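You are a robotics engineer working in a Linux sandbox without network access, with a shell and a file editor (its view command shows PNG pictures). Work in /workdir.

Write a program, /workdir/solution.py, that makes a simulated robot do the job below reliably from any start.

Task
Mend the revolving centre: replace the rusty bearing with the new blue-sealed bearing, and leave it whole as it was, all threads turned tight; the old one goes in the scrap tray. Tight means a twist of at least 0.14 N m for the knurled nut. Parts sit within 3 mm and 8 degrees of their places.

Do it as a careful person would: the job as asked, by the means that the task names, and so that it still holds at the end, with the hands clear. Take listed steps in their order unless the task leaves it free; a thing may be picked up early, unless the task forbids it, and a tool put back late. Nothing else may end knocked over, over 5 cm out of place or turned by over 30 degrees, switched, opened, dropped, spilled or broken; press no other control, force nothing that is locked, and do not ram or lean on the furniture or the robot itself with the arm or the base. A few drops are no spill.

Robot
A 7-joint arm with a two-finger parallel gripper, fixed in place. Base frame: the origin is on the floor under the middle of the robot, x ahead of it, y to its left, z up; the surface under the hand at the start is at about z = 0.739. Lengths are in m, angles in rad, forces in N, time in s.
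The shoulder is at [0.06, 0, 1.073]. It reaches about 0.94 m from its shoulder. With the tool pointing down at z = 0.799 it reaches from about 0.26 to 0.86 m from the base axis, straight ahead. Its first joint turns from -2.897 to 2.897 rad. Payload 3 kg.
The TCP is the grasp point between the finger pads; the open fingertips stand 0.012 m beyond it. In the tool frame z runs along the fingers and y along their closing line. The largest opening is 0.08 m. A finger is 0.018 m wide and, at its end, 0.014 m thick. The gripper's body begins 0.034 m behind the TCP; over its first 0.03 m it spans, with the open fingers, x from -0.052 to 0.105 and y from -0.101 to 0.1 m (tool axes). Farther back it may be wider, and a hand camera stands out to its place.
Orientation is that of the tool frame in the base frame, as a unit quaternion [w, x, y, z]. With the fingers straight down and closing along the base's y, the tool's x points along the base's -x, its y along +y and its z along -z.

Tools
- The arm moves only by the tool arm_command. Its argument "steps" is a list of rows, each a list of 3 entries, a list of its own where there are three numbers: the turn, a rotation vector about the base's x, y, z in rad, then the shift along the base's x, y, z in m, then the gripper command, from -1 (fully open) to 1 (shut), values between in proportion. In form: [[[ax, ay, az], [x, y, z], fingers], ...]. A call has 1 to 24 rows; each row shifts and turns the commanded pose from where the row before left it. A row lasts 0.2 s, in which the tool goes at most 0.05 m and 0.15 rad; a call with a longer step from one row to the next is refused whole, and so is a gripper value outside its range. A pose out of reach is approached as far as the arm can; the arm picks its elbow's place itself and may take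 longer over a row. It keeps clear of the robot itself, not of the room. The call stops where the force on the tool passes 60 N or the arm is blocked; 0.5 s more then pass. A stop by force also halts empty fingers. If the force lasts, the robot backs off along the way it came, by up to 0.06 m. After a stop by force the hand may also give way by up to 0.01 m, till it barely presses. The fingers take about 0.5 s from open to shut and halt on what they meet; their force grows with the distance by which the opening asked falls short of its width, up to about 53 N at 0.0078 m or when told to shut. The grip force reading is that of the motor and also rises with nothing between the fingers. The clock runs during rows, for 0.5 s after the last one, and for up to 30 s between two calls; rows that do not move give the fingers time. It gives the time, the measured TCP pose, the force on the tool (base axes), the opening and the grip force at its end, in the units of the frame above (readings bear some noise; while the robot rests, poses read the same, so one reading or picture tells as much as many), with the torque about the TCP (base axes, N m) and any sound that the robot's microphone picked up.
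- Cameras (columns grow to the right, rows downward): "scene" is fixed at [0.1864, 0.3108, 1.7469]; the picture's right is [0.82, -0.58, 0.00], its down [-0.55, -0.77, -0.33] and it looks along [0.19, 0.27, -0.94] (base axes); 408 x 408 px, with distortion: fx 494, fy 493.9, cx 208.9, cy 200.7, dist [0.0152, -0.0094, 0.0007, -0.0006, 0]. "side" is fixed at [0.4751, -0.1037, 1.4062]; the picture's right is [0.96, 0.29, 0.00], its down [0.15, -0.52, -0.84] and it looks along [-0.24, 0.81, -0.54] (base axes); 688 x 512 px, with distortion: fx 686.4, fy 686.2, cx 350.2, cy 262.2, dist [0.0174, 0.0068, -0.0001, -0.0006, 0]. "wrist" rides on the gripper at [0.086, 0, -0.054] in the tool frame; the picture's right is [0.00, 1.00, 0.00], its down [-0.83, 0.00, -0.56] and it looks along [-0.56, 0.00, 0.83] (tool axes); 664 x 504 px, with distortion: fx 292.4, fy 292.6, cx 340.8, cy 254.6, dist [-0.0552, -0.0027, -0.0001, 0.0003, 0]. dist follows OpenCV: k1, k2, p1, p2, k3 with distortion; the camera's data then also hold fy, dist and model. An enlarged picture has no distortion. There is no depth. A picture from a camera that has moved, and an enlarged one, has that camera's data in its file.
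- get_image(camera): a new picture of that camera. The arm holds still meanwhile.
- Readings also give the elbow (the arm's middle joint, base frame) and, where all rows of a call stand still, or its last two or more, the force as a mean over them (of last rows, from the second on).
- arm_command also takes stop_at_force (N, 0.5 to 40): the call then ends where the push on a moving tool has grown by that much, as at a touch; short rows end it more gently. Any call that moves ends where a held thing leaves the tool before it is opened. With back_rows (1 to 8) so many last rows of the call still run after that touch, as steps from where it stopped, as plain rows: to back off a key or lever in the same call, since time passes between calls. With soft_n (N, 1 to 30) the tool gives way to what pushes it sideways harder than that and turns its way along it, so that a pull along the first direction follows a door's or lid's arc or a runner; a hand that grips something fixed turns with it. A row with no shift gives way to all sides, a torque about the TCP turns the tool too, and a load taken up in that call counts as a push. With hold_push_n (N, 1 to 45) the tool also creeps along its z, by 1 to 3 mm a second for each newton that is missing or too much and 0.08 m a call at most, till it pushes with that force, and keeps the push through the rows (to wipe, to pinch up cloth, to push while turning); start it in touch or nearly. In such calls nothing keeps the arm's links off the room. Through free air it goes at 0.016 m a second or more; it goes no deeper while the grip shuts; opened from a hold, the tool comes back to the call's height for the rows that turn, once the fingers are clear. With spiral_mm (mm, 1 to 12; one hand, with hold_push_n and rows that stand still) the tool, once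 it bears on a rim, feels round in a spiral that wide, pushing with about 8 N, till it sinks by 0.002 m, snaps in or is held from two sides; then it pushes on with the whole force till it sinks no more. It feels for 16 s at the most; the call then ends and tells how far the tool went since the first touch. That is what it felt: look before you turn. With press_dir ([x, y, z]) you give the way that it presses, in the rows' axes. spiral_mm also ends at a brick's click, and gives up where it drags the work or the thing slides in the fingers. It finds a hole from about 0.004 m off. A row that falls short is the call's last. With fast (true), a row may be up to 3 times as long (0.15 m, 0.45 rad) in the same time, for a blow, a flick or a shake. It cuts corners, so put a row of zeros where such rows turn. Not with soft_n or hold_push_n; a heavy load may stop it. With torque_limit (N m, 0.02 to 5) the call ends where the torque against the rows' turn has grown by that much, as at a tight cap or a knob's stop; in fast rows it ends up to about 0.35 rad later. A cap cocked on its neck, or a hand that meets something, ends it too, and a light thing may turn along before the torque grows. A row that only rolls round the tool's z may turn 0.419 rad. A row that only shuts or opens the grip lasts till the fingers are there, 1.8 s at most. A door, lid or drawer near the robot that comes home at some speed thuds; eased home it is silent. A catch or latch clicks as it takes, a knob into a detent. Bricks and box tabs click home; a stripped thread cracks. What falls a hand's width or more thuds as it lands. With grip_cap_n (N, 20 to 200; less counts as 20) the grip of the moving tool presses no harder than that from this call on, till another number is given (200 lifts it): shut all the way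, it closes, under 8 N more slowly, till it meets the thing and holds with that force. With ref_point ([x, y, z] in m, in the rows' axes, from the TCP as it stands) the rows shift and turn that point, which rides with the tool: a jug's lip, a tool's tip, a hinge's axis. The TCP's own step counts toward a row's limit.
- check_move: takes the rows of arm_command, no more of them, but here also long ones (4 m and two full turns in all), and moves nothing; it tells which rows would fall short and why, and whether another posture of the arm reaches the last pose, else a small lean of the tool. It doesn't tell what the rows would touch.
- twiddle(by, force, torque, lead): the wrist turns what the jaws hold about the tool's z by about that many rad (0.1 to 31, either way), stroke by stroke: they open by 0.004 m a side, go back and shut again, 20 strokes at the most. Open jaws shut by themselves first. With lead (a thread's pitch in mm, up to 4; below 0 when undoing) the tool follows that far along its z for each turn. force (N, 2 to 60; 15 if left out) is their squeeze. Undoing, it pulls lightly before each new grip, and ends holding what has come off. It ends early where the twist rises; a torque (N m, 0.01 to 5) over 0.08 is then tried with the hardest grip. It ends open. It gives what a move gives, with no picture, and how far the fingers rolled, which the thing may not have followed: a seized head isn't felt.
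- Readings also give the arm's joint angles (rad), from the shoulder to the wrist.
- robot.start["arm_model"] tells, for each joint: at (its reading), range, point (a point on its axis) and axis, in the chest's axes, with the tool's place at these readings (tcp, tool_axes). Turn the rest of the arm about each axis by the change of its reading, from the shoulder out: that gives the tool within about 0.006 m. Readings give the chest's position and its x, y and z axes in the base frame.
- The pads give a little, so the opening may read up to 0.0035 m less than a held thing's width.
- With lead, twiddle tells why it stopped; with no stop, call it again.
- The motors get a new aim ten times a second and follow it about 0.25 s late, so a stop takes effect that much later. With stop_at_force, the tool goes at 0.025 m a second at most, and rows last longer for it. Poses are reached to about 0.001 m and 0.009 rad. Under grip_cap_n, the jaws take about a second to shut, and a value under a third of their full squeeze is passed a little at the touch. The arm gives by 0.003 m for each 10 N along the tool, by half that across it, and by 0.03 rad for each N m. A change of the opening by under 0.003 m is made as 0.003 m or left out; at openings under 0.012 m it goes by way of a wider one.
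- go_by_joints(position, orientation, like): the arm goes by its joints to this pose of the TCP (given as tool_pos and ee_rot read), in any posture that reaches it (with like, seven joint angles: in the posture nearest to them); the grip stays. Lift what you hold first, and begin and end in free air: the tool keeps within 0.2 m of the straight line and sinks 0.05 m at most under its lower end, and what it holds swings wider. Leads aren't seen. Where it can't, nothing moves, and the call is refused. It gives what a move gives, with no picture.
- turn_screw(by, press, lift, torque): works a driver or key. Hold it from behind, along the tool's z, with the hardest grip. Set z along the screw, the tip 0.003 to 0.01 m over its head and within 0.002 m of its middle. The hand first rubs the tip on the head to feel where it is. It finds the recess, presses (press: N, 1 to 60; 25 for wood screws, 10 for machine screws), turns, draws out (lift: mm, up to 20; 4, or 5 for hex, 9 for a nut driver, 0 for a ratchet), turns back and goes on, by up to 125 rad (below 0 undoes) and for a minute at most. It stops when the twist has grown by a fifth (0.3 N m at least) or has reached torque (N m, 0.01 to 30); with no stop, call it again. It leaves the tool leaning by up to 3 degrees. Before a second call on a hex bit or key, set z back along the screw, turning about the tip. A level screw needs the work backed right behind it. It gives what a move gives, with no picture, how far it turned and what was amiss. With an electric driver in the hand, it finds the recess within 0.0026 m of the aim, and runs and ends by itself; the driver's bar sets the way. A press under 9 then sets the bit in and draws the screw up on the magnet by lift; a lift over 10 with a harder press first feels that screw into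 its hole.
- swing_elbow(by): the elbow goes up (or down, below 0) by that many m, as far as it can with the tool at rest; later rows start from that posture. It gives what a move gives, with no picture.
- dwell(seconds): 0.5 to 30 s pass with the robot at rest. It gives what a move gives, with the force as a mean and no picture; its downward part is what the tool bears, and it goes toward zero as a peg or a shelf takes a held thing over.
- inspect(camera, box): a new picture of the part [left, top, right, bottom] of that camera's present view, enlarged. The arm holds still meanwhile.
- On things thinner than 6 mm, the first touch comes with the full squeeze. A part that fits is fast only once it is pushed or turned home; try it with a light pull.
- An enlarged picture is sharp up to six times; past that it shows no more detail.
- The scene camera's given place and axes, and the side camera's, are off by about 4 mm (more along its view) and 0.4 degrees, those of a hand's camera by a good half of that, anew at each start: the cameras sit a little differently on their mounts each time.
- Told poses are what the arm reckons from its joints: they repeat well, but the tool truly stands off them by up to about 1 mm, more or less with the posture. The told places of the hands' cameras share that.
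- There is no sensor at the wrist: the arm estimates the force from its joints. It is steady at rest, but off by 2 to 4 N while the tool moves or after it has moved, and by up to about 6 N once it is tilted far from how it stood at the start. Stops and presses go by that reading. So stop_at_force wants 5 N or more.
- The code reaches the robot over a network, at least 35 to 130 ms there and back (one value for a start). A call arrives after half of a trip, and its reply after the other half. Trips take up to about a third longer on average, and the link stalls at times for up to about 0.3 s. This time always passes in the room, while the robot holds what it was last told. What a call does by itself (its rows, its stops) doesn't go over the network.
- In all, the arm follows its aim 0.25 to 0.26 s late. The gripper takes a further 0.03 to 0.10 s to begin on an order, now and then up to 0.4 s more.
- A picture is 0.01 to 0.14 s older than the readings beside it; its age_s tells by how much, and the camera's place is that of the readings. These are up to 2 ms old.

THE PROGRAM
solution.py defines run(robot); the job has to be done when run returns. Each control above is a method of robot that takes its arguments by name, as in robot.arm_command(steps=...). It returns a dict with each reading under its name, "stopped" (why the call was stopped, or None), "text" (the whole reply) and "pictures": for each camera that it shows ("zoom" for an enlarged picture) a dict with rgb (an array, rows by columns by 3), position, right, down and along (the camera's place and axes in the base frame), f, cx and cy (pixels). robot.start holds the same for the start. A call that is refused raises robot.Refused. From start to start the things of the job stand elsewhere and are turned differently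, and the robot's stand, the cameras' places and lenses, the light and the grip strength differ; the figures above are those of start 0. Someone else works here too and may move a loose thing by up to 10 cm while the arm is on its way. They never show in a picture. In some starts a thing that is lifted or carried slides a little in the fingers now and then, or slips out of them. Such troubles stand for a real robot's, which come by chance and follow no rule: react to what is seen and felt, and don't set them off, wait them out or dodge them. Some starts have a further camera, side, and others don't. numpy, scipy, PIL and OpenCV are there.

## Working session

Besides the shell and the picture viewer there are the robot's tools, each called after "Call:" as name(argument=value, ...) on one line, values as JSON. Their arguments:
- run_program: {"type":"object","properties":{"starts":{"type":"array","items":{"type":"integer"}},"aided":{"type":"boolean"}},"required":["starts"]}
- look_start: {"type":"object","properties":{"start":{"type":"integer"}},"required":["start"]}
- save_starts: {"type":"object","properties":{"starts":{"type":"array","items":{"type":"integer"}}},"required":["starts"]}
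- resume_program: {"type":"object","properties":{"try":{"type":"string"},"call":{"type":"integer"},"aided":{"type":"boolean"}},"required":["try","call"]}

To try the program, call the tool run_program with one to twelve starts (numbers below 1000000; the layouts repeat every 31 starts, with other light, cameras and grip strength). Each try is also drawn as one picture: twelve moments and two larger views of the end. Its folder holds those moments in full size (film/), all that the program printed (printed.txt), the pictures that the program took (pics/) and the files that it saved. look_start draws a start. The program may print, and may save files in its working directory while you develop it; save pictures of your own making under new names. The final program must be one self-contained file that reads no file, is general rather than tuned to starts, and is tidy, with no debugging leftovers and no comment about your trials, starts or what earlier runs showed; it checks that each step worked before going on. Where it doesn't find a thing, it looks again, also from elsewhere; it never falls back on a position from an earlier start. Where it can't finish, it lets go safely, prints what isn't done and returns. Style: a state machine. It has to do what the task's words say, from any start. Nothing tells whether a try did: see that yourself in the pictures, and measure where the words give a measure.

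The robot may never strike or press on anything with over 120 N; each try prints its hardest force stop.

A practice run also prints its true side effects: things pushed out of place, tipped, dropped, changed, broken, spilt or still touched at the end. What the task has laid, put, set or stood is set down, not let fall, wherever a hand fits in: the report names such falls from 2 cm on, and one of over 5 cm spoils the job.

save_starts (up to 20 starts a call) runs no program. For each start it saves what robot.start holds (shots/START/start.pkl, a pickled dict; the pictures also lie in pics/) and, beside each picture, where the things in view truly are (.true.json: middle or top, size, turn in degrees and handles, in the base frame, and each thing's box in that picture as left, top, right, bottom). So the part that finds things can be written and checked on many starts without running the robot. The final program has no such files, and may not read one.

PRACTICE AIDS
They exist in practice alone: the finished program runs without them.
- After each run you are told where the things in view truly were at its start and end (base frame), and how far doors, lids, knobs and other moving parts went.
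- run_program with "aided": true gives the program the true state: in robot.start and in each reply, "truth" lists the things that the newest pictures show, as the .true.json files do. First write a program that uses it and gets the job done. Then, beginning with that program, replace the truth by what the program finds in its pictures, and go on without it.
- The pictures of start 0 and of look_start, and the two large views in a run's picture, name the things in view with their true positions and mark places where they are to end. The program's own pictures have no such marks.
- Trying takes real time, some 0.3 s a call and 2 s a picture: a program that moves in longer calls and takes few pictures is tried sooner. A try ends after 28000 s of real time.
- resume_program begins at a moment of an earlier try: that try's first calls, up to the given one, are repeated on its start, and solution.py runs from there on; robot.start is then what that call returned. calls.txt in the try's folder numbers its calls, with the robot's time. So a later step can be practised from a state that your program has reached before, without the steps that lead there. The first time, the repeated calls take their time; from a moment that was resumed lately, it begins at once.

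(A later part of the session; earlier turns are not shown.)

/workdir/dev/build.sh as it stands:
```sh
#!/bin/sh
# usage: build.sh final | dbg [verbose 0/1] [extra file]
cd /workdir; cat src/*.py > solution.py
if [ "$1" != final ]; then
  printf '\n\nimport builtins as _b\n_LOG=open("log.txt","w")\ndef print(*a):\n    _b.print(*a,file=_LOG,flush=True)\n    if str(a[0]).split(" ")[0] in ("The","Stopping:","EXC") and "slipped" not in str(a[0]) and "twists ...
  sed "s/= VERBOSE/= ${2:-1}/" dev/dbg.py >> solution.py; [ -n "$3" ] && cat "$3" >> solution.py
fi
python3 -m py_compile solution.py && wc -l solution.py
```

View /workdir/m.png

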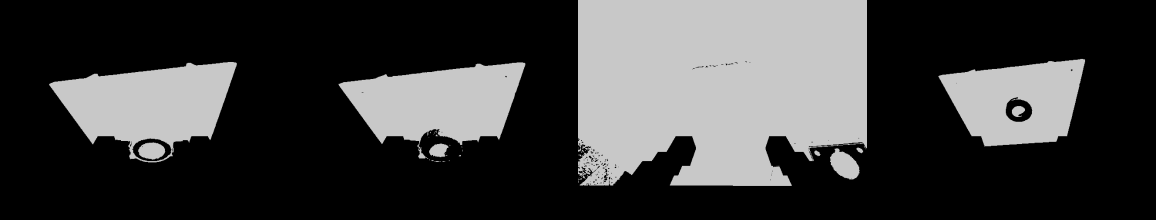

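```bash
cd /workdir && dev/build.sh final && grep -n "pickle\|open(\|builtins\|truth" solution.py; awk 'length>120' solution.py; wc -l solution.py; python3 -c "import solution; print('ok')"; diff /tmp/solution_final_d.py solution.py
```

```text
1501 solution.py
1501 solution.py
ok
293a294
>         self.tint = np.ones(3)
367a369,374
>     def bulk_tint(self):
>         """The colour, relative to its green, of most of what is bright in the picture."""
>         green = self.rgb[..., 1]
>         bright = self.rgb[~self.hidden & (green >= np.percentile(green, 30))] + 1
>         return np.median(bright / bright[:, 1:2], 0)
> 
369,372c376,378
<         """Mask of what is red, green or blue, compared with the bulk of the picture."""
<         r, g, b = np.moveaxis(np.log(cv2.GaussianBlur(self.rgb, (0, 0), 0.8) + 8), 2, 0)
<         plain = ~self.hidden & (abs(r - g) < 0.35) & (g >= np.percentile(g, 30))
<         red, blue = (c - g - np.median(np.r_[(c - g)[plain], 0]) for c in (r, b))
---
>         """Mask of what is red, green or blue, compared with the table."""
>         r, g, b = np.moveaxis(np.log(cv2.GaussianBlur(self.rgb, (0, 0), 0.8) / self.tint + 8), 2, 0)
>         red, blue = r - g, b - g
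451a458
>         self.tints = {}     # the colour of the table as each camera sees it
475a483,485
>         if point is None:
>             self.tints[camera] = view.bulk_tint()
>         view.tint = self.tints.get(camera, view.tint)
```

Call:
run_program(starts=[256085,1127,1128,1129,1130,1131,1132,1133,1134,1135,1136,1137])

```text
start 256085: the program ran to its end; ended at 582 s after 419 calls; force stops 0; side effects: none; picture: runs/055_start256085/film.png
truly, at the start (base frame, m): blue-sealed bearing middle [0.384, 0.597, 0.738], turned -61.0 degrees; centre head middle [0.295, 0.662, 0.84], turned -38.0 degrees; scrap top [0.556, 0.51, 0.738], turned -38.0 degrees
truly, at the end (base frame, m): blue-sealed bearing middle [0.294, 0.662, 0.805], turned -86.0 degrees; centre head middle [0.295, 0.662, 0.84], turned -37.0 degrees; rusty bearing middle [0.556, 0.509, 0.744], turned -64.0 degrees; scrap top [0.557, 0.51, 0.738], turned -38.0 degrees; scrap tray middle [0.557, 0.51, 0.75], turned -38.0 degrees; centre leaflet middle [0.433, 0.858, 0.865], turned -36.0 degrees
The revolving centre is mended.

start 1127: the program ran to its end; ended at 593 s after 408 calls; force stops 0; side effects: none; picture: runs/055_start1127/film.png
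truly, at the start (base frame, m): blue-sealed bearing middle [0.499, 0.538, 0.749], turned 89.0 degrees; centre head middle [0.417, 0.608, 0.85], turned -53.0 degrees; scrap top [0.631, 0.394, 0.749], turned -53.0 degrees; scrap tray middle [0.631, 0.394, 0.76], turned -53.0 degrees
truly, at the end (base frame, m): blue-sealed bearing middle [0.418, 0.608, 0.816], turned 50.0 degrees; centre head middle [0.418, 0.609, 0.85], turned -52.0 degrees; rusty bearing middle [0.632, 0.395, 0.755], turned -76.0 degrees; scrap top [0.631, 0.394, 0.749], turned -53.0 degrees; scrap tray middle [0.631, 0.394, 0.76], turned -53.0 degrees
The revolving centre is mended.

start 1128: the program ran to its end; ended at 629 s after 421 calls; force stops 0; side effects: none; picture: runs/055_start1128/film.png
truly, at the start (base frame, m): blue-sealed bearing middle [0.255, 0.653, 0.743], turned -156.0 degrees; centre head middle [0.252, 0.762, 0.844], turned -35.0 degrees; scrap top [0.52, 0.622, 0.743], turned -35.0 degrees
truly, at the end (base frame, m): blue-sealed bearing middle [0.252, 0.762, 0.81], turned -154.0 degrees; centre head middle [0.252, 0.762, 0.844], turned -34.0 degrees; rusty bearing middle [0.522, 0.626, 0.749], turned -58.0 degrees; scrap top [0.52, 0.622, 0.743], turned -35.0 degrees; scrap tray middle [0.52, 0.622, 0.754], turned -35.0 degrees
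The revolving centre is mended.

start 1129: the program ran to its end; ended at 593 s after 394 calls; force stops 0; side effects: none; picture: runs/055_start1129/film.png
truly, at the start (base frame, m): blue-sealed bearing middle [0.215, 0.596, 0.742], turned 13.0 degrees; centre head middle [0.054, 0.706, 0.843], turned -8.0 degrees; scrap top [0.357, 0.706, 0.742], turned -8.0 degrees
truly, at the end (base frame, m): blue-sealed bearing middle [0.055, 0.706, 0.809], turned 27.0 degrees; centre head middle [0.054, 0.706, 0.843], turned -8.0 degrees; rusty bearing middle [0.359, 0.714, 0.748], turned -31.0 degrees; scrap top [0.357, 0.706, 0.742], turned -8.0 degrees; scrap tray middle [0.357, 0.706, 0.753], turned -8.0 degrees
The revolving centre is mended.

start 1130: the program ran to its end; ended at 581 s after 409 calls; force stops 0; side effects: none; picture: runs/055_start1130/film.png
truly, at the start (base frame, m): blue-sealed bearing middle [0.42, 0.348, 0.755], turned 2.0 degrees; centre head middle [0.463, 0.552, 0.857], turned -59.0 degrees; scrap top [0.651, 0.315, 0.755], turned -59.0 degrees
truly, at the end (base frame, m): blue-sealed bearing middle [0.463, 0.552, 0.823], turned 13.0 degrees; centre head middle [0.463, 0.553, 0.857], turned 97.0 degrees; rusty bearing middle [0.655, 0.317, 0.761], turned -85.0 degrees; scrap top [0.651, 0.315, 0.755], turned -59.0 degrees; scrap tray middle [0.651, 0.315, 0.767], turned -59.0 degrees
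The head slipped out of the fingers.
The revolving centre is mended.

start 1131: the program ran to its end; ended at 574 s after 405 calls; force stops 0; side effects: none; picture: runs/055_start1131/film.png
truly, at the start (base frame, m): blue-sealed bearing middle [0.215, 0.564, 0.748], turned -161.0 degrees; centre head middle [0.329, 0.716, 0.849], turned -48.0 degrees; scrap top [0.473, 0.611, 0.748], turned 94.0 degrees; scrap tray middle [0.473, 0.611, 0.759], turned 94.0 degrees
truly, at the end (base frame, m): blue-sealed bearing middle [0.329, 0.716, 0.815], turned -165.0 degrees; centre head middle [0.329, 0.716, 0.849], turned -48.0 degrees; rusty bearing middle [0.474, 0.611, 0.754], turned -62.0 degrees; scrap top [0.473, 0.611, 0.748], turned 94.0 degrees; scrap tray middle [0.473, 0.611, 0.759], turned 94.0 degrees
The spacer slipped out of the fingers.
The revolving centre is mended.

start 1132: the program ran to its end; ended at 579 s after 405 calls; force stops 0; side effects: none; picture: runs/055_start1132/film.png
truly, at the start (base frame, m): blue-sealed bearing middle [0.717, -0.011, 0.752], turned 106.0 degrees; centre head middle [0.725, 0.174, 0.853], turned -102.0 degrees; scrap top [0.702, -0.128, 0.752], turned -102.0 degrees
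truly, at the end (base frame, m): blue-sealed bearing middle [0.726, 0.174, 0.819], turned 127.0 degrees; centre head middle [0.725, 0.174, 0.853], turned -106.0 degrees; rusty bearing middle [0.703, -0.13, 0.758], turned -128.0 degrees; scrap top [0.702, -0.128, 0.752], turned -102.0 degrees; scrap tray middle [0.702, -0.128, 0.763], turned -102.0 degrees; centre leaflet middle [0.948, 0.005, 0.878], turned -98.0 degrees
The revolving centre is mended.

start 1133: the program ran to its end; ended at 623 s after 429 calls; force stops 0; side effects: none; picture: runs/055_start1133/film.png
truly, at the start (base frame, m): blue-sealed bearing middle [0.139, 0.841, 0.739], turned -137.0 degrees; centre head middle [0.107, 0.774, 0.84], turned -32.0 degrees; scrap top [0.383, 0.65, 0.739], turned -32.0 degrees; scrap tray middle [0.383, 0.65, 0.75], turned -32.0 degrees
truly, at the end (base frame, m): blue-sealed bearing middle [0.107, 0.774, 0.806], turned -131.0 degrees; centre head middle [0.108, 0.774, 0.84], turned -32.0 degrees; rusty bearing middle [0.384, 0.654, 0.745], turned -55.0 degrees; scrap top [0.383, 0.65, 0.739], turned -32.0 degrees; scrap tray middle [0.383, 0.65, 0.75], turned -32.0 degrees
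The revolving centre is mended.

start 1134: the program ran to its end; ended at 562 s after 390 calls; force stops 0; side effects: none; picture: runs/055_start1134/film.png
truly, at the start (base frame, m): blue-sealed bearing middle [0.675, 0.304, 0.738], turned 143.0 degrees; centre head middle [0.615, 0.485, 0.839], turned -77.0 degrees; scrap top [0.53, 0.273, 0.738], turned -21.0 degrees; scrap tray middle [0.53, 0.273, 0.749], turned -21.0 degrees
truly, at the end (base frame, m): thrust washer middle [0.615, 0.485, 0.796], turned -78.0 degrees; blue-sealed bearing middle [0.615, 0.485, 0.805], turned 155.0 degrees; centre head middle [0.615, 0.485, 0.839], turned -79.0 degrees; rusty bearing middle [0.531, 0.274, 0.744], turned -88.0 degrees; scrap top [0.53, 0.273, 0.738], turned -21.0 degrees; scrap tray middle [0.53, 0.273, 0.749], turned -21.0 degrees; centre leaflet middle [0.82, 0.455, 0.865], turned -86.0 degrees
The revolving centre is mended.

start 1135: the program ran to its end; ended at 537 s after 379 calls; force stops 0; side effects: none; picture: runs/055_start1135/film.png
truly, at the start (base frame, m): blue-sealed bearing middle [0.245, 0.684, 0.745], turned 8.0 degrees; centre head middle [0.18, 0.756, 0.846], turned -34.0 degrees; scrap top [0.376, 0.638, 0.745], turned 102.0 degrees
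truly, at the end (base frame, m): blue-sealed bearing middle [0.18, 0.756, 0.812], turned -44.0 degrees; centre head middle [0.18, 0.756, 0.846], turned -34.0 degrees; rusty bearing middle [0.379, 0.638, 0.751], turned -52.0 degrees; scrap top [0.376, 0.638, 0.745], turned 102.0 degrees; scrap tray middle [0.376, 0.638, 0.756], turned 102.0 degrees
The revolving centre is mended.

start 1136: the program ran to its end; ended at 571 s after 400 calls; force stops 0; side effects: none; picture: runs/055_start1136/film.png
truly, at the start (base frame, m): blue-sealed bearing middle [0.346, 0.624, 0.752], turned 69.0 degrees; centre head middle [0.321, 0.753, 0.853], turned -41.0 degrees; scrap top [0.574, 0.586, 0.752], turned -41.0 degrees
truly, at the end (base frame, m): blue-sealed bearing middle [0.321, 0.753, 0.819], turned 65.0 degrees; centre head middle [0.321, 0.753, 0.853], turned -40.0 degrees; rusty bearing middle [0.579, 0.593, 0.758], turned -63.0 degrees; scrap top [0.574, 0.586, 0.752], turned -41.0 degrees; scrap tray middle [0.574, 0.586, 0.763], turned -41.0 degrees
The revolving centre is mended.

start 1137: the program ran to its end; ended at 574 s after 389 calls; force stops 0; side effects: none; picture: runs/055_start1137/film.png
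truly, at the start (base frame, m): blue-sealed bearing middle [0.419, 0.67, 0.742], turned -98.0 degrees; centre head middle [0.302, 0.757, 0.843], turned -44.0 degrees; scrap top [0.545, 0.577, 0.742], turned -44.0 degrees
truly, at the end (base frame, m): blue-sealed bearing middle [0.302, 0.757, 0.809], turned -88.0 degrees; centre head middle [0.302, 0.757, 0.843], turned -43.0 degrees; rusty bearing middle [0.55, 0.582, 0.748], turned -66.0 degrees; scrap top [0.545, 0.577, 0.742], turned -44.0 degrees; scrap tray middle [0.545, 0.577, 0.753], turned -44.0 degrees
The revolving centre is mended.
```

```bash
cd /workdir && cp solution.py /tmp/solution_final_e.py && rm -rf /tmp/src_v9 && cp -r src /tmp/src_v9 && ls runs/055_start1130 runs/055_start1130/film
```

```text
runs/055_start1130:
calls.txt
film
film.png
pics
printed.txt
solution.py

runs/055_start1130/film:
00_0s.png
01_24s.png
02_55s.png
03_81s.png
04_111s.png
05_140s.png
06_186s.png
07_234s.png
08_291s.png
09_362s.png
10_485s.png
11_581s.png
```

View /workdir/runs/055_start1131/film.png

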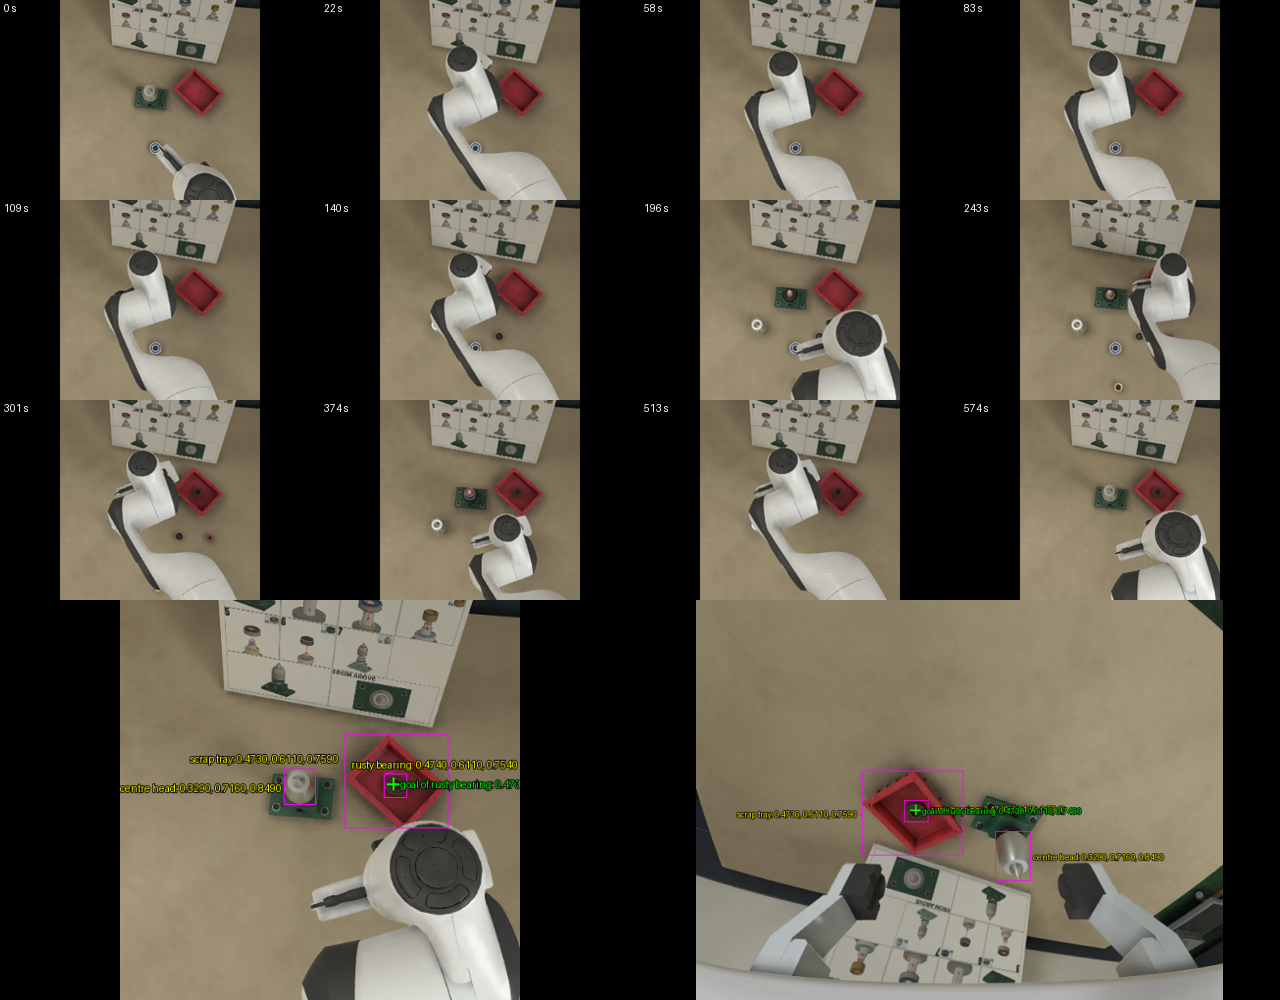

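Call:
run_program(starts=[1138,1139,1140,1141,1142,1143,1144,1145,1146,1147,1148,1149])

```text
start 1138: the program ran to its end; ended at 534 s after 375 calls; force stops 0; side effects: none; picture: runs/056_start1138/film.png
truly, at the start (base frame, m): blue-sealed bearing middle [0.556, 0.32, 0.75], turned -159.0 degrees; centre head middle [0.587, 0.49, 0.851], turned -78.0 degrees; scrap top [0.664, 0.322, 0.75], turned -81.0 degrees
truly, at the end (base frame, m): blue-sealed bearing middle [0.588, 0.49, 0.817], turned -150.0 degrees; centre head middle [0.588, 0.49, 0.851], turned -78.0 degrees; rusty bearing middle [0.665, 0.324, 0.756], turned -93.0 degrees; scrap top [0.664, 0.322, 0.75], turned -81.0 degrees; scrap tray middle [0.664, 0.322, 0.761], turned -81.0 degrees; centre leaflet middle [0.842, 0.43, 0.877], turned -84.0 degrees
The revolving centre is mended.

start 1139: the program ran to its end; ended at 591 s after 413 calls; force stops 0; side effects: none; picture: runs/056_start1139/film.png
truly, at the start (base frame, m): blue-sealed bearing middle [0.207, 0.521, 0.753], turned 163.0 degrees; centre head middle [0.233, 0.732, 0.855], turned -32.0 degrees; scrap top [0.39, 0.698, 0.753], turned 41.0 degrees
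truly, at the end (base frame, m): blue-sealed bearing middle [0.233, 0.732, 0.82], turned 167.0 degrees; centre head middle [0.233, 0.732, 0.855], turned -31.0 degrees; rusty bearing middle [0.396, 0.7, 0.759], turned -32.0 degrees; scrap top [0.39, 0.698, 0.753], turned 41.0 degrees; scrap tray middle [0.39, 0.698, 0.765], turned 41.0 degrees
The blue-sealed bearing slipped out of the fingers.
The head slipped out of the fingers.
The revolving centre is mended.

start 1140: the program ran to its end; ended at 562 s after 380 calls; force stops 0; side effects: none; picture: runs/056_start1140/film.png
truly, at the start (base frame, m): blue-sealed bearing middle [0.43, 0.44, 0.739], turned 108.0 degrees; centre head middle [0.433, 0.606, 0.84], turned -55.0 degrees; scrap top [0.639, 0.385, 0.739], turned -55.0 degrees
truly, at the end (base frame, m): blue-sealed bearing middle [0.433, 0.606, 0.806], turned 117.0 degrees; centre head middle [0.433, 0.606, 0.84], turned -54.0 degrees; rusty bearing middle [0.642, 0.388, 0.745], turned -79.0 degrees; scrap top [0.639, 0.385, 0.739], turned -55.0 degrees; scrap tray middle [0.639, 0.385, 0.75], turned -55.0 degrees
The revolving centre is mended.

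start 1141: the program ran to its end; ended at 585 s after 403 calls; force stops 0; side effects: none; picture: runs/056_start1141/film.png
truly, at the start (base frame, m): blue-sealed bearing middle [0.384, 0.597, 0.738], turned -61.0 degrees; centre head middle [0.294, 0.662, 0.84], turned -38.0 degrees; scrap top [0.556, 0.51, 0.738], turned -38.0 degrees
truly, at the end (base frame, m): blue-sealed bearing middle [0.294, 0.662, 0.805], turned -88.0 degrees; centre head middle [0.295, 0.662, 0.84], turned -32.0 degrees; rusty bearing middle [0.555, 0.512, 0.744], turned -63.0 degrees; scrap top [0.556, 0.51, 0.738], turned -38.0 degrees; scrap tray middle [0.556, 0.51, 0.75], turned -38.0 degrees; centre leaflet middle [0.433, 0.858, 0.865], turned -36.0 degrees
The revolving centre is mended.

start 1142: the program ran to its end; ended at 661 s after 440 calls; force stops 0; side effects: none; picture: runs/056_start1142/film.png
truly, at the start (base frame, m): blue-sealed bearing middle [0.348, 0.759, 0.741], turned 49.0 degrees; centre head middle [0.155, 0.794, 0.842], turned -34.0 degrees; scrap top [0.425, 0.657, 0.741], turned -34.0 degrees
truly, at the end (base frame, m): blue-sealed bearing middle [0.155, 0.794, 0.808], turned 80.0 degrees; centre head middle [0.155, 0.794, 0.842], turned -17.0 degrees; rusty bearing middle [0.43, 0.661, 0.747], turned -60.0 degrees; scrap top [0.425, 0.657, 0.741], turned -34.0 degrees; scrap tray middle [0.425, 0.657, 0.752], turned -34.0 degrees
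The head slipped out of the fingers.
The revolving centre is mended.

start 1143: the program ran to its end; ended at 581 s after 412 calls; force stops 0; side effects: none; picture: runs/056_start1143/film.png
truly, at the start (base frame, m): blue-sealed bearing middle [0.597, 0.336, 0.75], turned -170.0 degrees; centre head middle [0.58, 0.547, 0.852], turned -42.0 degrees; scrap top [0.705, 0.309, 0.75], turned 50.0 degrees; scrap tray middle [0.705, 0.309, 0.762], turned 50.0 degrees
truly, at the end (base frame, m): blue-sealed bearing middle [0.58, 0.547, 0.817], turned -110.0 degrees; centre head middle [0.58, 0.547, 0.852], turned -38.0 degrees; rusty bearing middle [0.705, 0.307, 0.756], turned -86.0 degrees; scrap top [0.706, 0.309, 0.75], turned 50.0 degrees; scrap tray middle [0.706, 0.309, 0.762], turned 50.0 degrees
The revolving centre is mended.

start 1144: the program ran to its end; ended at 543 s after 393 calls; force stops 0; side effects: none; picture: runs/056_start1144/film.png
truly, at the start (base frame, m): blue-sealed bearing middle [0.534, 0.397, 0.739], turned 17.0 degrees; centre head middle [0.578, 0.491, 0.84], turned -77.0 degrees; scrap top [0.684, 0.207, 0.739], turned -77.0 degrees; scrap tray middle [0.684, 0.207, 0.75], turned -77.0 degrees
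truly, at the end (base frame, m): blue-sealed bearing middle [0.578, 0.491, 0.806], turned 21.0 degrees; centre head middle [0.578, 0.491, 0.84], turned -76.0 degrees; rusty bearing middle [0.686, 0.21, 0.745], turned -103.0 degrees; scrap top [0.684, 0.207, 0.739], turned -77.0 degrees; scrap tray middle [0.684, 0.207, 0.75], turned -77.0 degrees; centre leaflet middle [0.813, 0.509, 0.866], turned -85.0 degrees
The revolving centre is mended.

start 1145: the program ran to its end; ended at 578 s after 383 calls; force stops 0; side effects: none; picture: runs/056_start1145/film.png
truly, at the start (base frame, m): blue-sealed bearing middle [0.558, 0.378, 0.744], turned 123.0 degrees; centre head middle [0.686, 0.419, 0.846], turned -79.0 degrees; scrap top [0.78, 0.131, 0.744], turned -79.0 degrees
truly, at the end (base frame, m): blue-sealed bearing middle [0.686, 0.419, 0.811], turned 121.0 degrees; centre head middle [0.686, 0.419, 0.846], turned -79.0 degrees; rusty bearing middle [0.785, 0.134, 0.75], turned -103.0 degrees; scrap top [0.78, 0.131, 0.744], turned -79.0 degrees; scrap tray middle [0.78, 0.131, 0.756], turned -79.0 degrees
The revolving centre is mended.

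start 1146: the program ran to its end; ended at 545 s after 386 calls; force stops 0; side effects: none; picture: runs/056_start1146/film.png
truly, at the start (base frame, m): blue-sealed bearing middle [0.41, 0.586, 0.741], turned 0.0 degrees; centre head middle [0.387, 0.699, 0.842], turned -42.0 degrees; scrap top [0.52, 0.649, 0.741], turned -40.0 degrees
truly, at the end (base frame, m): blue-sealed bearing middle [0.387, 0.699, 0.808], turned 7.0 degrees; centre head middle [0.387, 0.699, 0.842], turned -38.0 degrees; rusty bearing middle [0.518, 0.644, 0.747], turned -53.0 degrees; scrap top [0.52, 0.649, 0.741], turned -40.0 degrees; scrap tray middle [0.52, 0.649, 0.752], turned -40.0 degrees
The revolving centre is mended.

start 1147: the program ran to its end; ended at 568 s after 397 calls; force stops 0; side effects: none; picture: runs/056_start1147/film.png
truly, at the start (base frame, m): blue-sealed bearing middle [0.473, 0.544, 0.745], turned 137.0 degrees; centre head middle [0.395, 0.627, 0.846], turned -53.0 degrees; scrap top [0.328, 0.523, 0.745], turned -44.0 degrees
truly, at the end (base frame, m): thrust washer middle [0.395, 0.628, 0.803], turned -53.0 degrees; blue-sealed bearing middle [0.395, 0.628, 0.812], turned 115.0 degrees; centre head middle [0.395, 0.628, 0.847], turned -53.0 degrees; rusty bearing middle [0.33, 0.523, 0.751], turned -52.0 degrees; scrap top [0.328, 0.523, 0.745], turned -44.0 degrees; scrap tray middle [0.328, 0.523, 0.756], turned -44.0 degrees
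The blue-sealed bearing slipped out of the fingers.
The revolving centre is mended.

start 1148: the program ran to its end; ended at 583 s after 404 calls; force stops 0; side effects: none; picture: runs/056_start1148/film.png
truly, at the start (base frame, m): blue-sealed bearing middle [0.606, 0.3, 0.75], turned 157.0 degrees; centre head middle [0.507, 0.579, 0.851], turned -56.0 degrees; scrap top [0.588, 0.463, 0.75], turned 20.0 degrees; scrap tray middle [0.588, 0.463, 0.761], turned 20.0 degrees
truly, at the end (base frame, m): blue-sealed bearing middle [0.508, 0.579, 0.817], turned 180.0 degrees; centre head middle [0.507, 0.579, 0.851], turned -55.0 degrees; rusty bearing middle [0.591, 0.465, 0.756], turned -39.0 degrees; scrap top [0.588, 0.463, 0.75], turned 20.0 degrees; scrap tray middle [0.588, 0.463, 0.761], turned 20.0 degrees; centre leaflet middle [0.739, 0.627, 0.876], turned -52.0 degrees
The revolving centre is mended.

start 1149: the program ran to its end; ended at 633 s after 449 calls; force stops 0; side effects: none; picture: runs/056_start1149/film.png
truly, at the start (base frame, m): blue-sealed bearing middle [0.499, 0.701, 0.745], turned -61.0 degrees; centre head middle [0.486, 0.581, 0.847], turned -56.0 degrees; scrap top [0.688, 0.356, 0.745], turned -56.0 degrees
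truly, at the end (base frame, m): blue-sealed bearing middle [0.486, 0.581, 0.812], turned -65.0 degrees; centre head middle [0.486, 0.581, 0.847], turned -55.0 degrees; rusty bearing middle [0.689, 0.359, 0.751], turned -79.0 degrees; scrap top [0.688, 0.356, 0.745], turned -56.0 degrees; scrap tray middle [0.688, 0.356, 0.757], turned -56.0 degrees
The knurled nut slipped out of the fingers.
The revolving centre is mended.
```

Call:
run_program(starts=[1150,1151,1152,1153,1154,1155,1156,1157,314159,271828,577215,141421])

```text
start 1150: the program ran to its end; ended at 592 s after 425 calls; force stops 0; side effects: none; picture: runs/057_start1150/film.png
truly, at the start (base frame, m): blue-sealed bearing middle [0.393, -0.476, 0.74], turned -43.0 degrees; centre head middle [0.625, -0.358, 0.842], turned -140.0 degrees; scrap top [0.458, -0.332, 0.74], turned -103.0 degrees
truly, at the end (base frame, m): thrust washer middle [0.625, -0.358, 0.799], turned -140.0 degrees; blue-sealed bearing middle [0.625, -0.359, 0.807], turned -22.0 degrees; centre head middle [0.625, -0.359, 0.842], turned -139.0 degrees; rusty bearing middle [0.458, -0.333, 0.746], turned -148.0 degrees; scrap top [0.459, -0.332, 0.74], turned -103.0 degrees; scrap tray middle [0.459, -0.332, 0.752], turned -103.0 degrees
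The spacer slipped out of the fingers.
The revolving centre is mended.

start 1151: the program ran to its end; ended at 564 s after 392 calls; force stops 0; side effects: none; picture: runs/057_start1151/film.png
truly, at the start (base frame, m): blue-sealed bearing middle [0.475, 0.527, 0.756], turned -157.0 degrees; centre head middle [0.422, 0.692, 0.857], turned -54.0 degrees; scrap top [0.631, 0.474, 0.756], turned -54.0 degrees
truly, at the end (base frame, m): blue-sealed bearing middle [0.422, 0.692, 0.823], turned -147.0 degrees; centre head middle [0.422, 0.692, 0.857], turned -54.0 degrees; rusty bearing middle [0.634, 0.475, 0.762], turned -76.0 degrees; scrap top [0.631, 0.474, 0.756], turned -54.0 degrees; scrap tray middle [0.631, 0.474, 0.767], turned -54.0 degrees
The revolving centre is mended.

start 1152: the program ran to its end; ended at 563 s after 382 calls; force stops 0; side effects: none; picture: runs/057_start1152/film.png
truly, at the start (base frame, m): blue-sealed bearing middle [0.36, 0.683, 0.743], turned -170.0 degrees; centre head middle [0.234, 0.767, 0.845], turned -40.0 degrees; scrap top [0.489, 0.605, 0.743], turned -40.0 degrees
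truly, at the end (base frame, m): blue-sealed bearing middle [0.234, 0.767, 0.81], turned -156.0 degrees; centre head middle [0.234, 0.767, 0.845], turned -40.0 degrees; rusty bearing middle [0.493, 0.607, 0.749], turned -65.0 degrees; scrap top [0.489, 0.605, 0.743], turned -40.0 degrees; scrap tray middle [0.489, 0.605, 0.755], turned -40.0 degrees
The revolving centre is mended.

start 1153: the program ran to its end; ended at 608 s after 420 calls; force stops 0; side effects: none; picture: runs/057_start1153/film.png
truly, at the start (base frame, m): blue-sealed bearing middle [0.507, 0.678, 0.745], turned 47.0 degrees; centre head middle [0.367, 0.688, 0.846], turned -49.0 degrees; scrap top [0.309, 0.554, 0.745], turned -118.0 degrees; scrap tray middle [0.309, 0.554, 0.756], turned -118.0 degrees
truly, at the end (base frame, m): thrust washer middle [0.367, 0.688, 0.803], turned -50.0 degrees; blue-sealed bearing middle [0.367, 0.689, 0.812], turned 55.0 degrees; centre head middle [0.367, 0.688, 0.846], turned -49.0 degrees; rusty bearing middle [0.31, 0.553, 0.751], turned -4.0 degrees; scrap top [0.309, 0.554, 0.745], turned -118.0 degrees; scrap tray middle [0.309, 0.554, 0.756], turned -118.0 degrees
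The blue-sealed bearing slipped out of the fingers.
The revolving centre is mended.

start 1154: the program ran to its end; ended at 586 s after 398 calls; force stops 0; side effects: none; picture: runs/057_start1154/film.png
truly, at the start (base frame, m): blue-sealed bearing middle [0.647, 0.337, 0.752], turned 20.0 degrees; centre head middle [0.598, 0.447, 0.853], turned -76.0 degrees; scrap top [0.482, 0.325, 0.752], turned -16.0 degrees; scrap tray middle [0.482, 0.325, 0.763], turned -16.0 degrees
truly, at the end (base frame, m): thrust washer middle [0.598, 0.447, 0.81], turned -76.0 degrees; blue-sealed bearing middle [0.598, 0.447, 0.819], turned -4.0 degrees; centre head middle [0.598, 0.447, 0.853], turned -77.0 degrees; rusty bearing middle [0.483, 0.324, 0.758], turned -84.0 degrees; scrap top [0.482, 0.325, 0.752], turned -16.0 degrees; scrap tray middle [0.482, 0.325, 0.763], turned -16.0 degrees
The revolving centre is mended.

start 1155: the program ran to its end; ended at 537 s after 388 calls; force stops 0; side effects: none; picture: runs/057_start1155/film.png
truly, at the start (base frame, m): blue-sealed bearing middle [0.424, 0.691, 0.739], turned -31.0 degrees; centre head middle [0.335, 0.677, 0.841], turned -32.0 degrees; scrap top [0.609, 0.55, 0.739], turned -32.0 degrees
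truly, at the end (base frame, m): blue-sealed bearing middle [0.335, 0.678, 0.806], turned -13.0 degrees; centre head middle [0.335, 0.678, 0.841], turned -32.0 degrees; rusty bearing middle [0.61, 0.552, 0.745], turned -55.0 degrees; scrap top [0.609, 0.55, 0.739], turned -32.0 degrees; scrap tray middle [0.609, 0.55, 0.751], turned -32.0 degrees
The revolving centre is mended.

start 1156: the program ran to its end; ended at 549 s after 388 calls; force stops 0; side effects: none; picture: runs/057_start1156/film.png
truly, at the start (base frame, m): blue-sealed bearing middle [0.483, 0.502, 0.751], turned -134.0 degrees; centre head middle [0.452, 0.606, 0.852], turned -54.0 degrees; scrap top [0.553, 0.366, 0.751], turned 155.0 degrees
truly, at the end (base frame, m): blue-sealed bearing middle [0.452, 0.606, 0.818], turned -149.0 degrees; centre head middle [0.452, 0.606, 0.852], turned -49.0 degrees; rusty bearing middle [0.553, 0.365, 0.757], turned -75.0 degrees; scrap top [0.553, 0.366, 0.751], turned 155.0 degrees; scrap tray middle [0.553, 0.366, 0.762], turned 155.0 degrees; centre leaflet middle [0.671, 0.649, 0.878], turned -57.0 degrees
The revolving centre is mended.

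start 1157: the program ran to its end; ended at 550 s after 397 calls; force stops 0; side effects: none; picture: runs/057_start1157/film.png
truly, at the start (base frame, m): blue-sealed bearing middle [0.418, 0.422, 0.737], turned -34.0 degrees; centre head middle [0.454, 0.663, 0.839], turned -60.0 degrees; scrap top [0.562, 0.508, 0.737], turned 102.0 degrees
truly, at the end (base frame, m): thrust washer middle [0.454, 0.662, 0.796], turned -60.0 degrees; blue-sealed bearing middle [0.454, 0.663, 0.804], turned -25.0 degrees; centre head middle [0.454, 0.663, 0.839], turned -60.0 degrees; rusty bearing middle [0.566, 0.507, 0.743], turned -75.0 degrees; scrap top [0.562, 0.508, 0.737], turned 102.0 degrees; scrap tray middle [0.562, 0.508, 0.749], turned 102.0 degrees
The revolving centre is mended.

start 314159: the program ran to its end; ended at 550 s after 392 calls; force stops 0; side effects: none; picture: runs/057_start314159/film.png
truly, at the start (base frame, m): blue-sealed bearing middle [0.36, 0.683, 0.743], turned -170.0 degrees; centre head middle [0.234, 0.767, 0.845], turned -40.0 degrees; scrap top [0.489, 0.605, 0.743], turned -40.0 degrees
truly, at the end (base frame, m): blue-sealed bearing middle [0.234, 0.767, 0.81], turned -159.0 degrees; centre head middle [0.234, 0.767, 0.845], turned -40.0 degrees; rusty bearing middle [0.494, 0.61, 0.749], turned -62.0 degrees; scrap top [0.489, 0.605, 0.743], turned -40.0 degrees; scrap tray middle [0.489, 0.605, 0.755], turned -40.0 degrees
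The revolving centre is mended.

start 271828: the program ran to its end; ended at 592 s after 403 calls; force stops 0; side effects: none; picture: runs/057_start271828/film.png
truly, at the start (base frame, m): blue-sealed bearing middle [0.346, 0.624, 0.752], turned 69.0 degrees; centre head middle [0.321, 0.753, 0.853], turned -41.0 degrees; scrap top [0.574, 0.587, 0.752], turned -41.0 degrees
truly, at the end (base frame, m): blue-sealed bearing middle [0.321, 0.753, 0.819], turned 78.0 degrees; centre head middle [0.321, 0.753, 0.853], turned -40.0 degrees; rusty bearing middle [0.577, 0.589, 0.758], turned -63.0 degrees; scrap top [0.574, 0.587, 0.752], turned -41.0 degrees; scrap tray middle [0.574, 0.587, 0.763], turned -41.0 degrees
The revolving centre is mended.

start 577215: the program ran to its end; ended at 285 s after 192 calls; force stops 0; side effects: none; picture: runs/057_start577215/film.png
truly, at the start (base frame, m): blue-sealed bearing middle [0.348, 0.759, 0.741], turned 49.0 degrees; centre head middle [0.155, 0.794, 0.842], turned -34.0 degrees; scrap top [0.425, 0.657, 0.741], turned -34.0 degrees
truly, at the end (base frame, m): thrust washer middle [0.155, 0.794, 0.799], turned -34.0 degrees; blue-sealed bearing middle [0.408, 0.79, 0.741], turned 48.0 degrees; bearing spacer middle [0.175, 0.554, 0.743], turned -39.0 degrees; red-sealed bearing middle [0.217, 0.654, 0.74], turned -38.0 degrees; centre head middle [0.015, 0.714, 0.775], turned -25.0 degrees; knurled nut middle [0.135, 0.614, 0.741], turned 84.0 degrees; rusty bearing middle [0.43, 0.662, 0.747], turned -56.0 degrees; scrap top [0.425, 0.657, 0.741], turned -34.0 degrees; scrap tray middle [0.425, 0.657, 0.752], turned -34.0 degrees
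Stopping: the hand can't get at the blue-sealed bearing
Not done: fit the blue-sealed bearing.
Not done: fit the spacer.
Not done: fit the red-sealed bearing.
Not done: fit the knurled nut.
Not done: fit the head.
Not done: lay in the scrap tray the rusty bearing.

start 141421: the program ran to its end; ended at 537 s after 378 calls; force stops 0; side effects: none; picture: runs/057_start141421/film.png
truly, at the start (base frame, m): blue-sealed bearing middle [0.41, 0.586, 0.741], turned 0.0 degrees; centre head middle [0.387, 0.699, 0.842], turned -42.0 degrees; scrap top [0.52, 0.649, 0.741], turned -40.0 degrees
truly, at the end (base frame, m): blue-sealed bearing middle [0.387, 0.7, 0.808], turned 6.0 degrees; centre head middle [0.387, 0.699, 0.842], turned -42.0 degrees; rusty bearing middle [0.515, 0.644, 0.747], turned -52.0 degrees; scrap top [0.52, 0.649, 0.741], turned -40.0 degrees; scrap tray middle [0.52, 0.649, 0.752], turned -40.0 degrees
The revolving centre is mended.
```

```bash
cd /workdir && cat src/00_head.py src/30_arm.py
```

```text
"""Mend the revolving centre: change its rusty bearing for the blue-sealed one.

A state machine takes the head, nut, red bearing and spacer off the spindle and parks them, lays the
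rusty bearing in the scrap tray, and builds the centre up again round the new bearing. Every part is
measured by fitting its shape to the edges in the hand camera's pictures: before it is gripped, in
the hand, and after it is let go. Lengths are in metres; shapes are described in millimetres.
"""
from collections import namedtuple
from copy import copy
from enum import Enum, auto
from itertools import chain, product

import cv2
import numpy as np
from scipy.linalg import eigvalsh
from scipy.optimize import minimize
from scipy.spatial import cKDTree
from scipy.spatial.transform import Rotation

MM = 1e-3
UP = np.array([0.0, 0.0, 1.0])
FLAT = np.array([1.0, 1.0, 0.0])


class Dropped(Exception):
    """The held part has left the fingers."""


class Blocked(Exception):
    """The arm has met something, or can't reach where it was sent."""


class Failure(Exception):
    """The job can't go on."""


# ---------------------------------------------------------------------------------------- geometry

def length(v):
    return np.linalg.norm(v, axis=-1)


def unit(v):
    return v / (length(v)[..., None] + 1e-12)


def wrap(angle, middle=0.0):
    return (angle - middle + np.pi) % (2 * np.pi) - np.pi + middle


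def turn(vector):
    return Rotation.from_rotvec(vector).as_matrix()


def turn_vector(matrix):
    return Rotation.from_matrix(matrix).as_rotvec()


def heading(angle):
    return np.stack([np.cos(angle), np.sin(angle), 0 * angle], -1)


def circle(count):
    return heading(np.linspace(0, 2 * np.pi, count, endpoint=False))


def swing(a, b):
    """The shortest turn that takes direction a to direction b."""
    axis = np.cross(a, b)
    return turn(unit(axis) * np.arctan2(length(axis), a @ b))


def grid(x, y, z, step=1.5 * MM):
    """Points that fill a box of these half sizes round the origin."""
    counts = [int(half / step + 1e-6) for half in (x, y, z)]
    return np.array(list(product(*(range(-n, n + 1) for n in counts)))) * step


class Pose:
    """A rigid placement: position p and axes R (columns)."""

    def __init__(self, p, R=None):
        self.p = np.array(p, float)
        self.R = np.eye(3) if R is None else R

    def __call__(self, points):
        return points @ self.R.T + self.p

    def __matmul__(self, other):
        return Pose(self(other.p), self.R @ other.R)

    def inverse(self):
        return Pose(-self.p @ self.R, self.R.T)

    def local(self, points):
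        return (points - self.p) @ self.R

    def shifted(self, by):
        return Pose(self.p + by, self.R)

    def raised_to(self, z):
        return self.shifted(max(0.0, z - self.p[2]) * UP)

    def turned(self, matrix, about):
        return Pose(about + matrix @ (self.p - about), matrix @ self.R)

    @property
    def axis(self):
        return self.R[:, 2]

    @property
    def tilt(self):
        """Angle between the z axis and the vertical line."""
        return np.arccos(min(1.0, abs(self.R[2, 2])))


# --------------------------------------------------------------------------------------------- arm

SHOULDER = np.array([0.06, 0.0, 1.073])
UPPER_ARM, FOREARM, WRIST_OFFSET, HAND_LENGTH = 0.3266, 0.3928, 0.088, 0.2069
ROLL_RANGE = (-1.6, 3.0)    # usable yaw of the hand, counted from the direction of the arm
MAST = (1.85, 3.0)          # directions of the arm between which the robot's camera mast is in its way
WIDE_OPEN = 0.08


def azimuth(point):
    return np.arctan2(point[1] - SHOULDER[1], point[0] - SHOULDER[0])


def hand_pose(position, roll=0.0, lean=0.0):
    """Fingers down. With no roll the camera is on the robot's side; a positive lean lifts it."""
    return Pose(position, turn((azimuth(position) + roll) * UP) @ turn([0, np.pi + lean, 0]))


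def roll_of(pose):
    closing = swing(pose.axis, -UP) @ pose.R[:, 1]
    return wrap(np.arctan2(-closing[0], closing[1]) - azimuth(pose.p), np.mean(ROLL_RANGE))


def within_reach(pose):
    """Whether the arm, elbow up, takes this pose without stretching out or straightening its wrist."""
    forearm = heading(azimuth(pose.p))
    for _ in range(4):
        across = unit(forearm - (forearm @ pose.axis) * pose.axis)
        span = pose.p - HAND_LENGTH * pose.axis - WRIST_OFFSET * across - SHOULDER
        bend = np.arccos(min(1.0, (span @ span + FOREARM ** 2 - UPPER_ARM ** 2) / (2 * length(span) * FOREARM)))
        forearm = turn(bend * unit(np.cross(UP, span))) @ unit(span)
    roll = wrap(np.arctan2(-across @ pose.R[:, 1], -across @ pose.R[:, 0]), np.mean(ROLL_RANGE))
    return (0.28 < length(span) < 0.71 and -0.6 < forearm @ pose.axis < 0.93
            and ROLL_RANGE[0] - 0.2 < roll < ROLL_RANGE[1] + 0.3)


def between(start, goal, step, turn_step=0.14):
    """Poses on the way to a goal; the hand leans over evenly and rolls the way round that the wrist can."""
    lean, last_lean = (turn_vector(swing(-UP, pose.axis)) for pose in (start, goal))
    yaw = roll_of(goal) + azimuth(goal.p) - roll_of(start) - azimuth(start.p)
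    count = int(max(length(goal.p - start.p) / step, (length(last_lean - lean) + abs(yaw)) / turn_step)) + 1
    return [Pose(start.p + s * (goal.p - start.p),
                 turn(lean + s * (last_lean - lean)) @ turn(s * yaw * UP) @ turn(-lean) @ start.R)
            for s in np.arange(1, count + 1) / count]


class Arm:
    """Moves the hand. pose is where it is; aim is where it would be if nothing pushed on it."""

    def __init__(self, robot):
        self.robot = robot
        self.read(robot.start)
        self.aim = self.pose
        self.jaws = WIDE_OPEN
        self.held_width = None

    def read(self, reply):
        w, x, y, z = reply["ee_rot"]
        self.pose = Pose(reply["tool_pos"], Rotation.from_quat([x, y, z, w]).as_matrix())
        self.force = np.array(reply["force"], float)
        self.twist = reply["torque"][2]
        self.opening = reply["opening"]

    def follow(self, poses, **options):
        """Go through the poses, one a row. Returns why the arm stopped early, or None."""
        stopped = None
        while poses and not stopped:
            rows = []
            for pose in poses[:24]:
                rows.append([turn_vector(pose.R @ self.aim.R.T).round(6).tolist(),
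                             (pose.p - self.aim.p).round(6).tolist(), 1 - 2 * float(self.jaws) / WIDE_OPEN])
                self.aim = pose
            reply = self.robot.arm_command(steps=rows, **options)
            self.read(reply)
            poses, stopped = poses[24:], reply["stopped"]
            if not stopped and "out of reach" in reply["text"] and length(self.pose.p - self.aim.p) > 3 * MM:
                stopped = "out of reach"
        if stopped:
            self.aim = self.pose
        self.check_hold(stopped)
        return stopped

    def check_hold(self, stopped):
        if self.held_width and (self.opening < self.held_width - 5 * MM or "left the tool" in (stopped or "")):
            self.held_width = None
            raise Dropped

    def go_by_joints(self, goal):
        """In free air: go to a pose with the elbow up. Tells whether there was a way."""
        x, y, z, w = Rotation.from_matrix(goal.R).as_quat().tolist()
        like = [float(azimuth(goal.p)), 0.1, 0.0, 2.0, 0.0, 1.0, -float(roll_of(goal))]
        try:
            reply = self.robot.go_by_joints(position=goal.p.tolist(), orientation=[w, x, y, z], like=like)
        except self.robot.Refused:
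            return False
        self.read(reply)
        self.aim = self.pose
        self.check_hold(reply["stopped"])
        return True

    def swing_to(self, goal):
        """Go to a pose high over the table. From behind the mast, the hand passes close to the shoulder."""
        if self.go_by_joints(goal):
            return
        if wrap(azimuth(self.pose.p), 1.0) > MAST[0]:
            for reach, angle in ((0.4, MAST[1]), (0.15, MAST[1]), (0.15, azimuth(goal.p))):
                self.go_by_joints(hand_pose(SHOULDER + reach * heading(angle) + 0.18 * UP))
        if not self.go_by_joints(goal):
            self.move(goal)
            self.go_by_joints(goal)

    def move(self, *goals):
        poses = [self.aim]
        for goal in goals:
            if goal is goals[-1] or length(goal.p - poses[-1].p) > 1e-4 or not np.allclose(goal.R, poses[-1].R):
                poses += between(poses[-1], goal, 0.025 if self.held_width else 0.045)
        return self.follow(poses[1:] + poses[-1:])

    def feel(self, goal, step=3 * MM, force=8):
        """Go slowly toward a goal, but stop at a touch."""
        return self.follow(between(self.aim, goal, step), stop_at_force=force)

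    def settle(self):
        """In free air: take out the last error of the pose."""
        goal = self.aim
        for _ in range(4):
            shift, spin = goal.p - self.pose.p, turn_vector(goal.R @ self.pose.R.T)
            if length(shift * [1, 1, 0.5]) < 0.5 * MM and length(spin) < 0.008 or length(shift) > 0.02:
                break
            self.follow([Pose(goal.p + 0.7 * shift, turn(0.7 * spin) @ goal.R)])
            self.aim = goal

    def roll_to(self, roll):
        """Spin the upright hand about its own axis."""
        by = roll - roll_of(self.aim)
        count = int(abs(by) / 0.4) + 1
        self.follow([self.aim.turned(turn(by * k / count * UP), self.aim.p) for k in range(1, count + 1)])

    def set_jaws(self, opening):
        self.held_width = None
        if self.jaws != opening:
            self.jaws = opening
            self.follow([self.aim])

    def shut(self, width, squeeze=WIDE_OPEN):
        """Close on something of this width; tells whether it is there."""
        self.set_jaws(max(0.0, width - squeeze))
        if -4.5 * MM < self.opening - width < 2 * MM:
            self.held_width = self.opening
        return self.held_width is not None

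    def twiddle(self, **options):
        self.read(self.robot.twiddle(**options))
        self.aim, self.jaws, self.held_width = self.pose, self.opening, None
```

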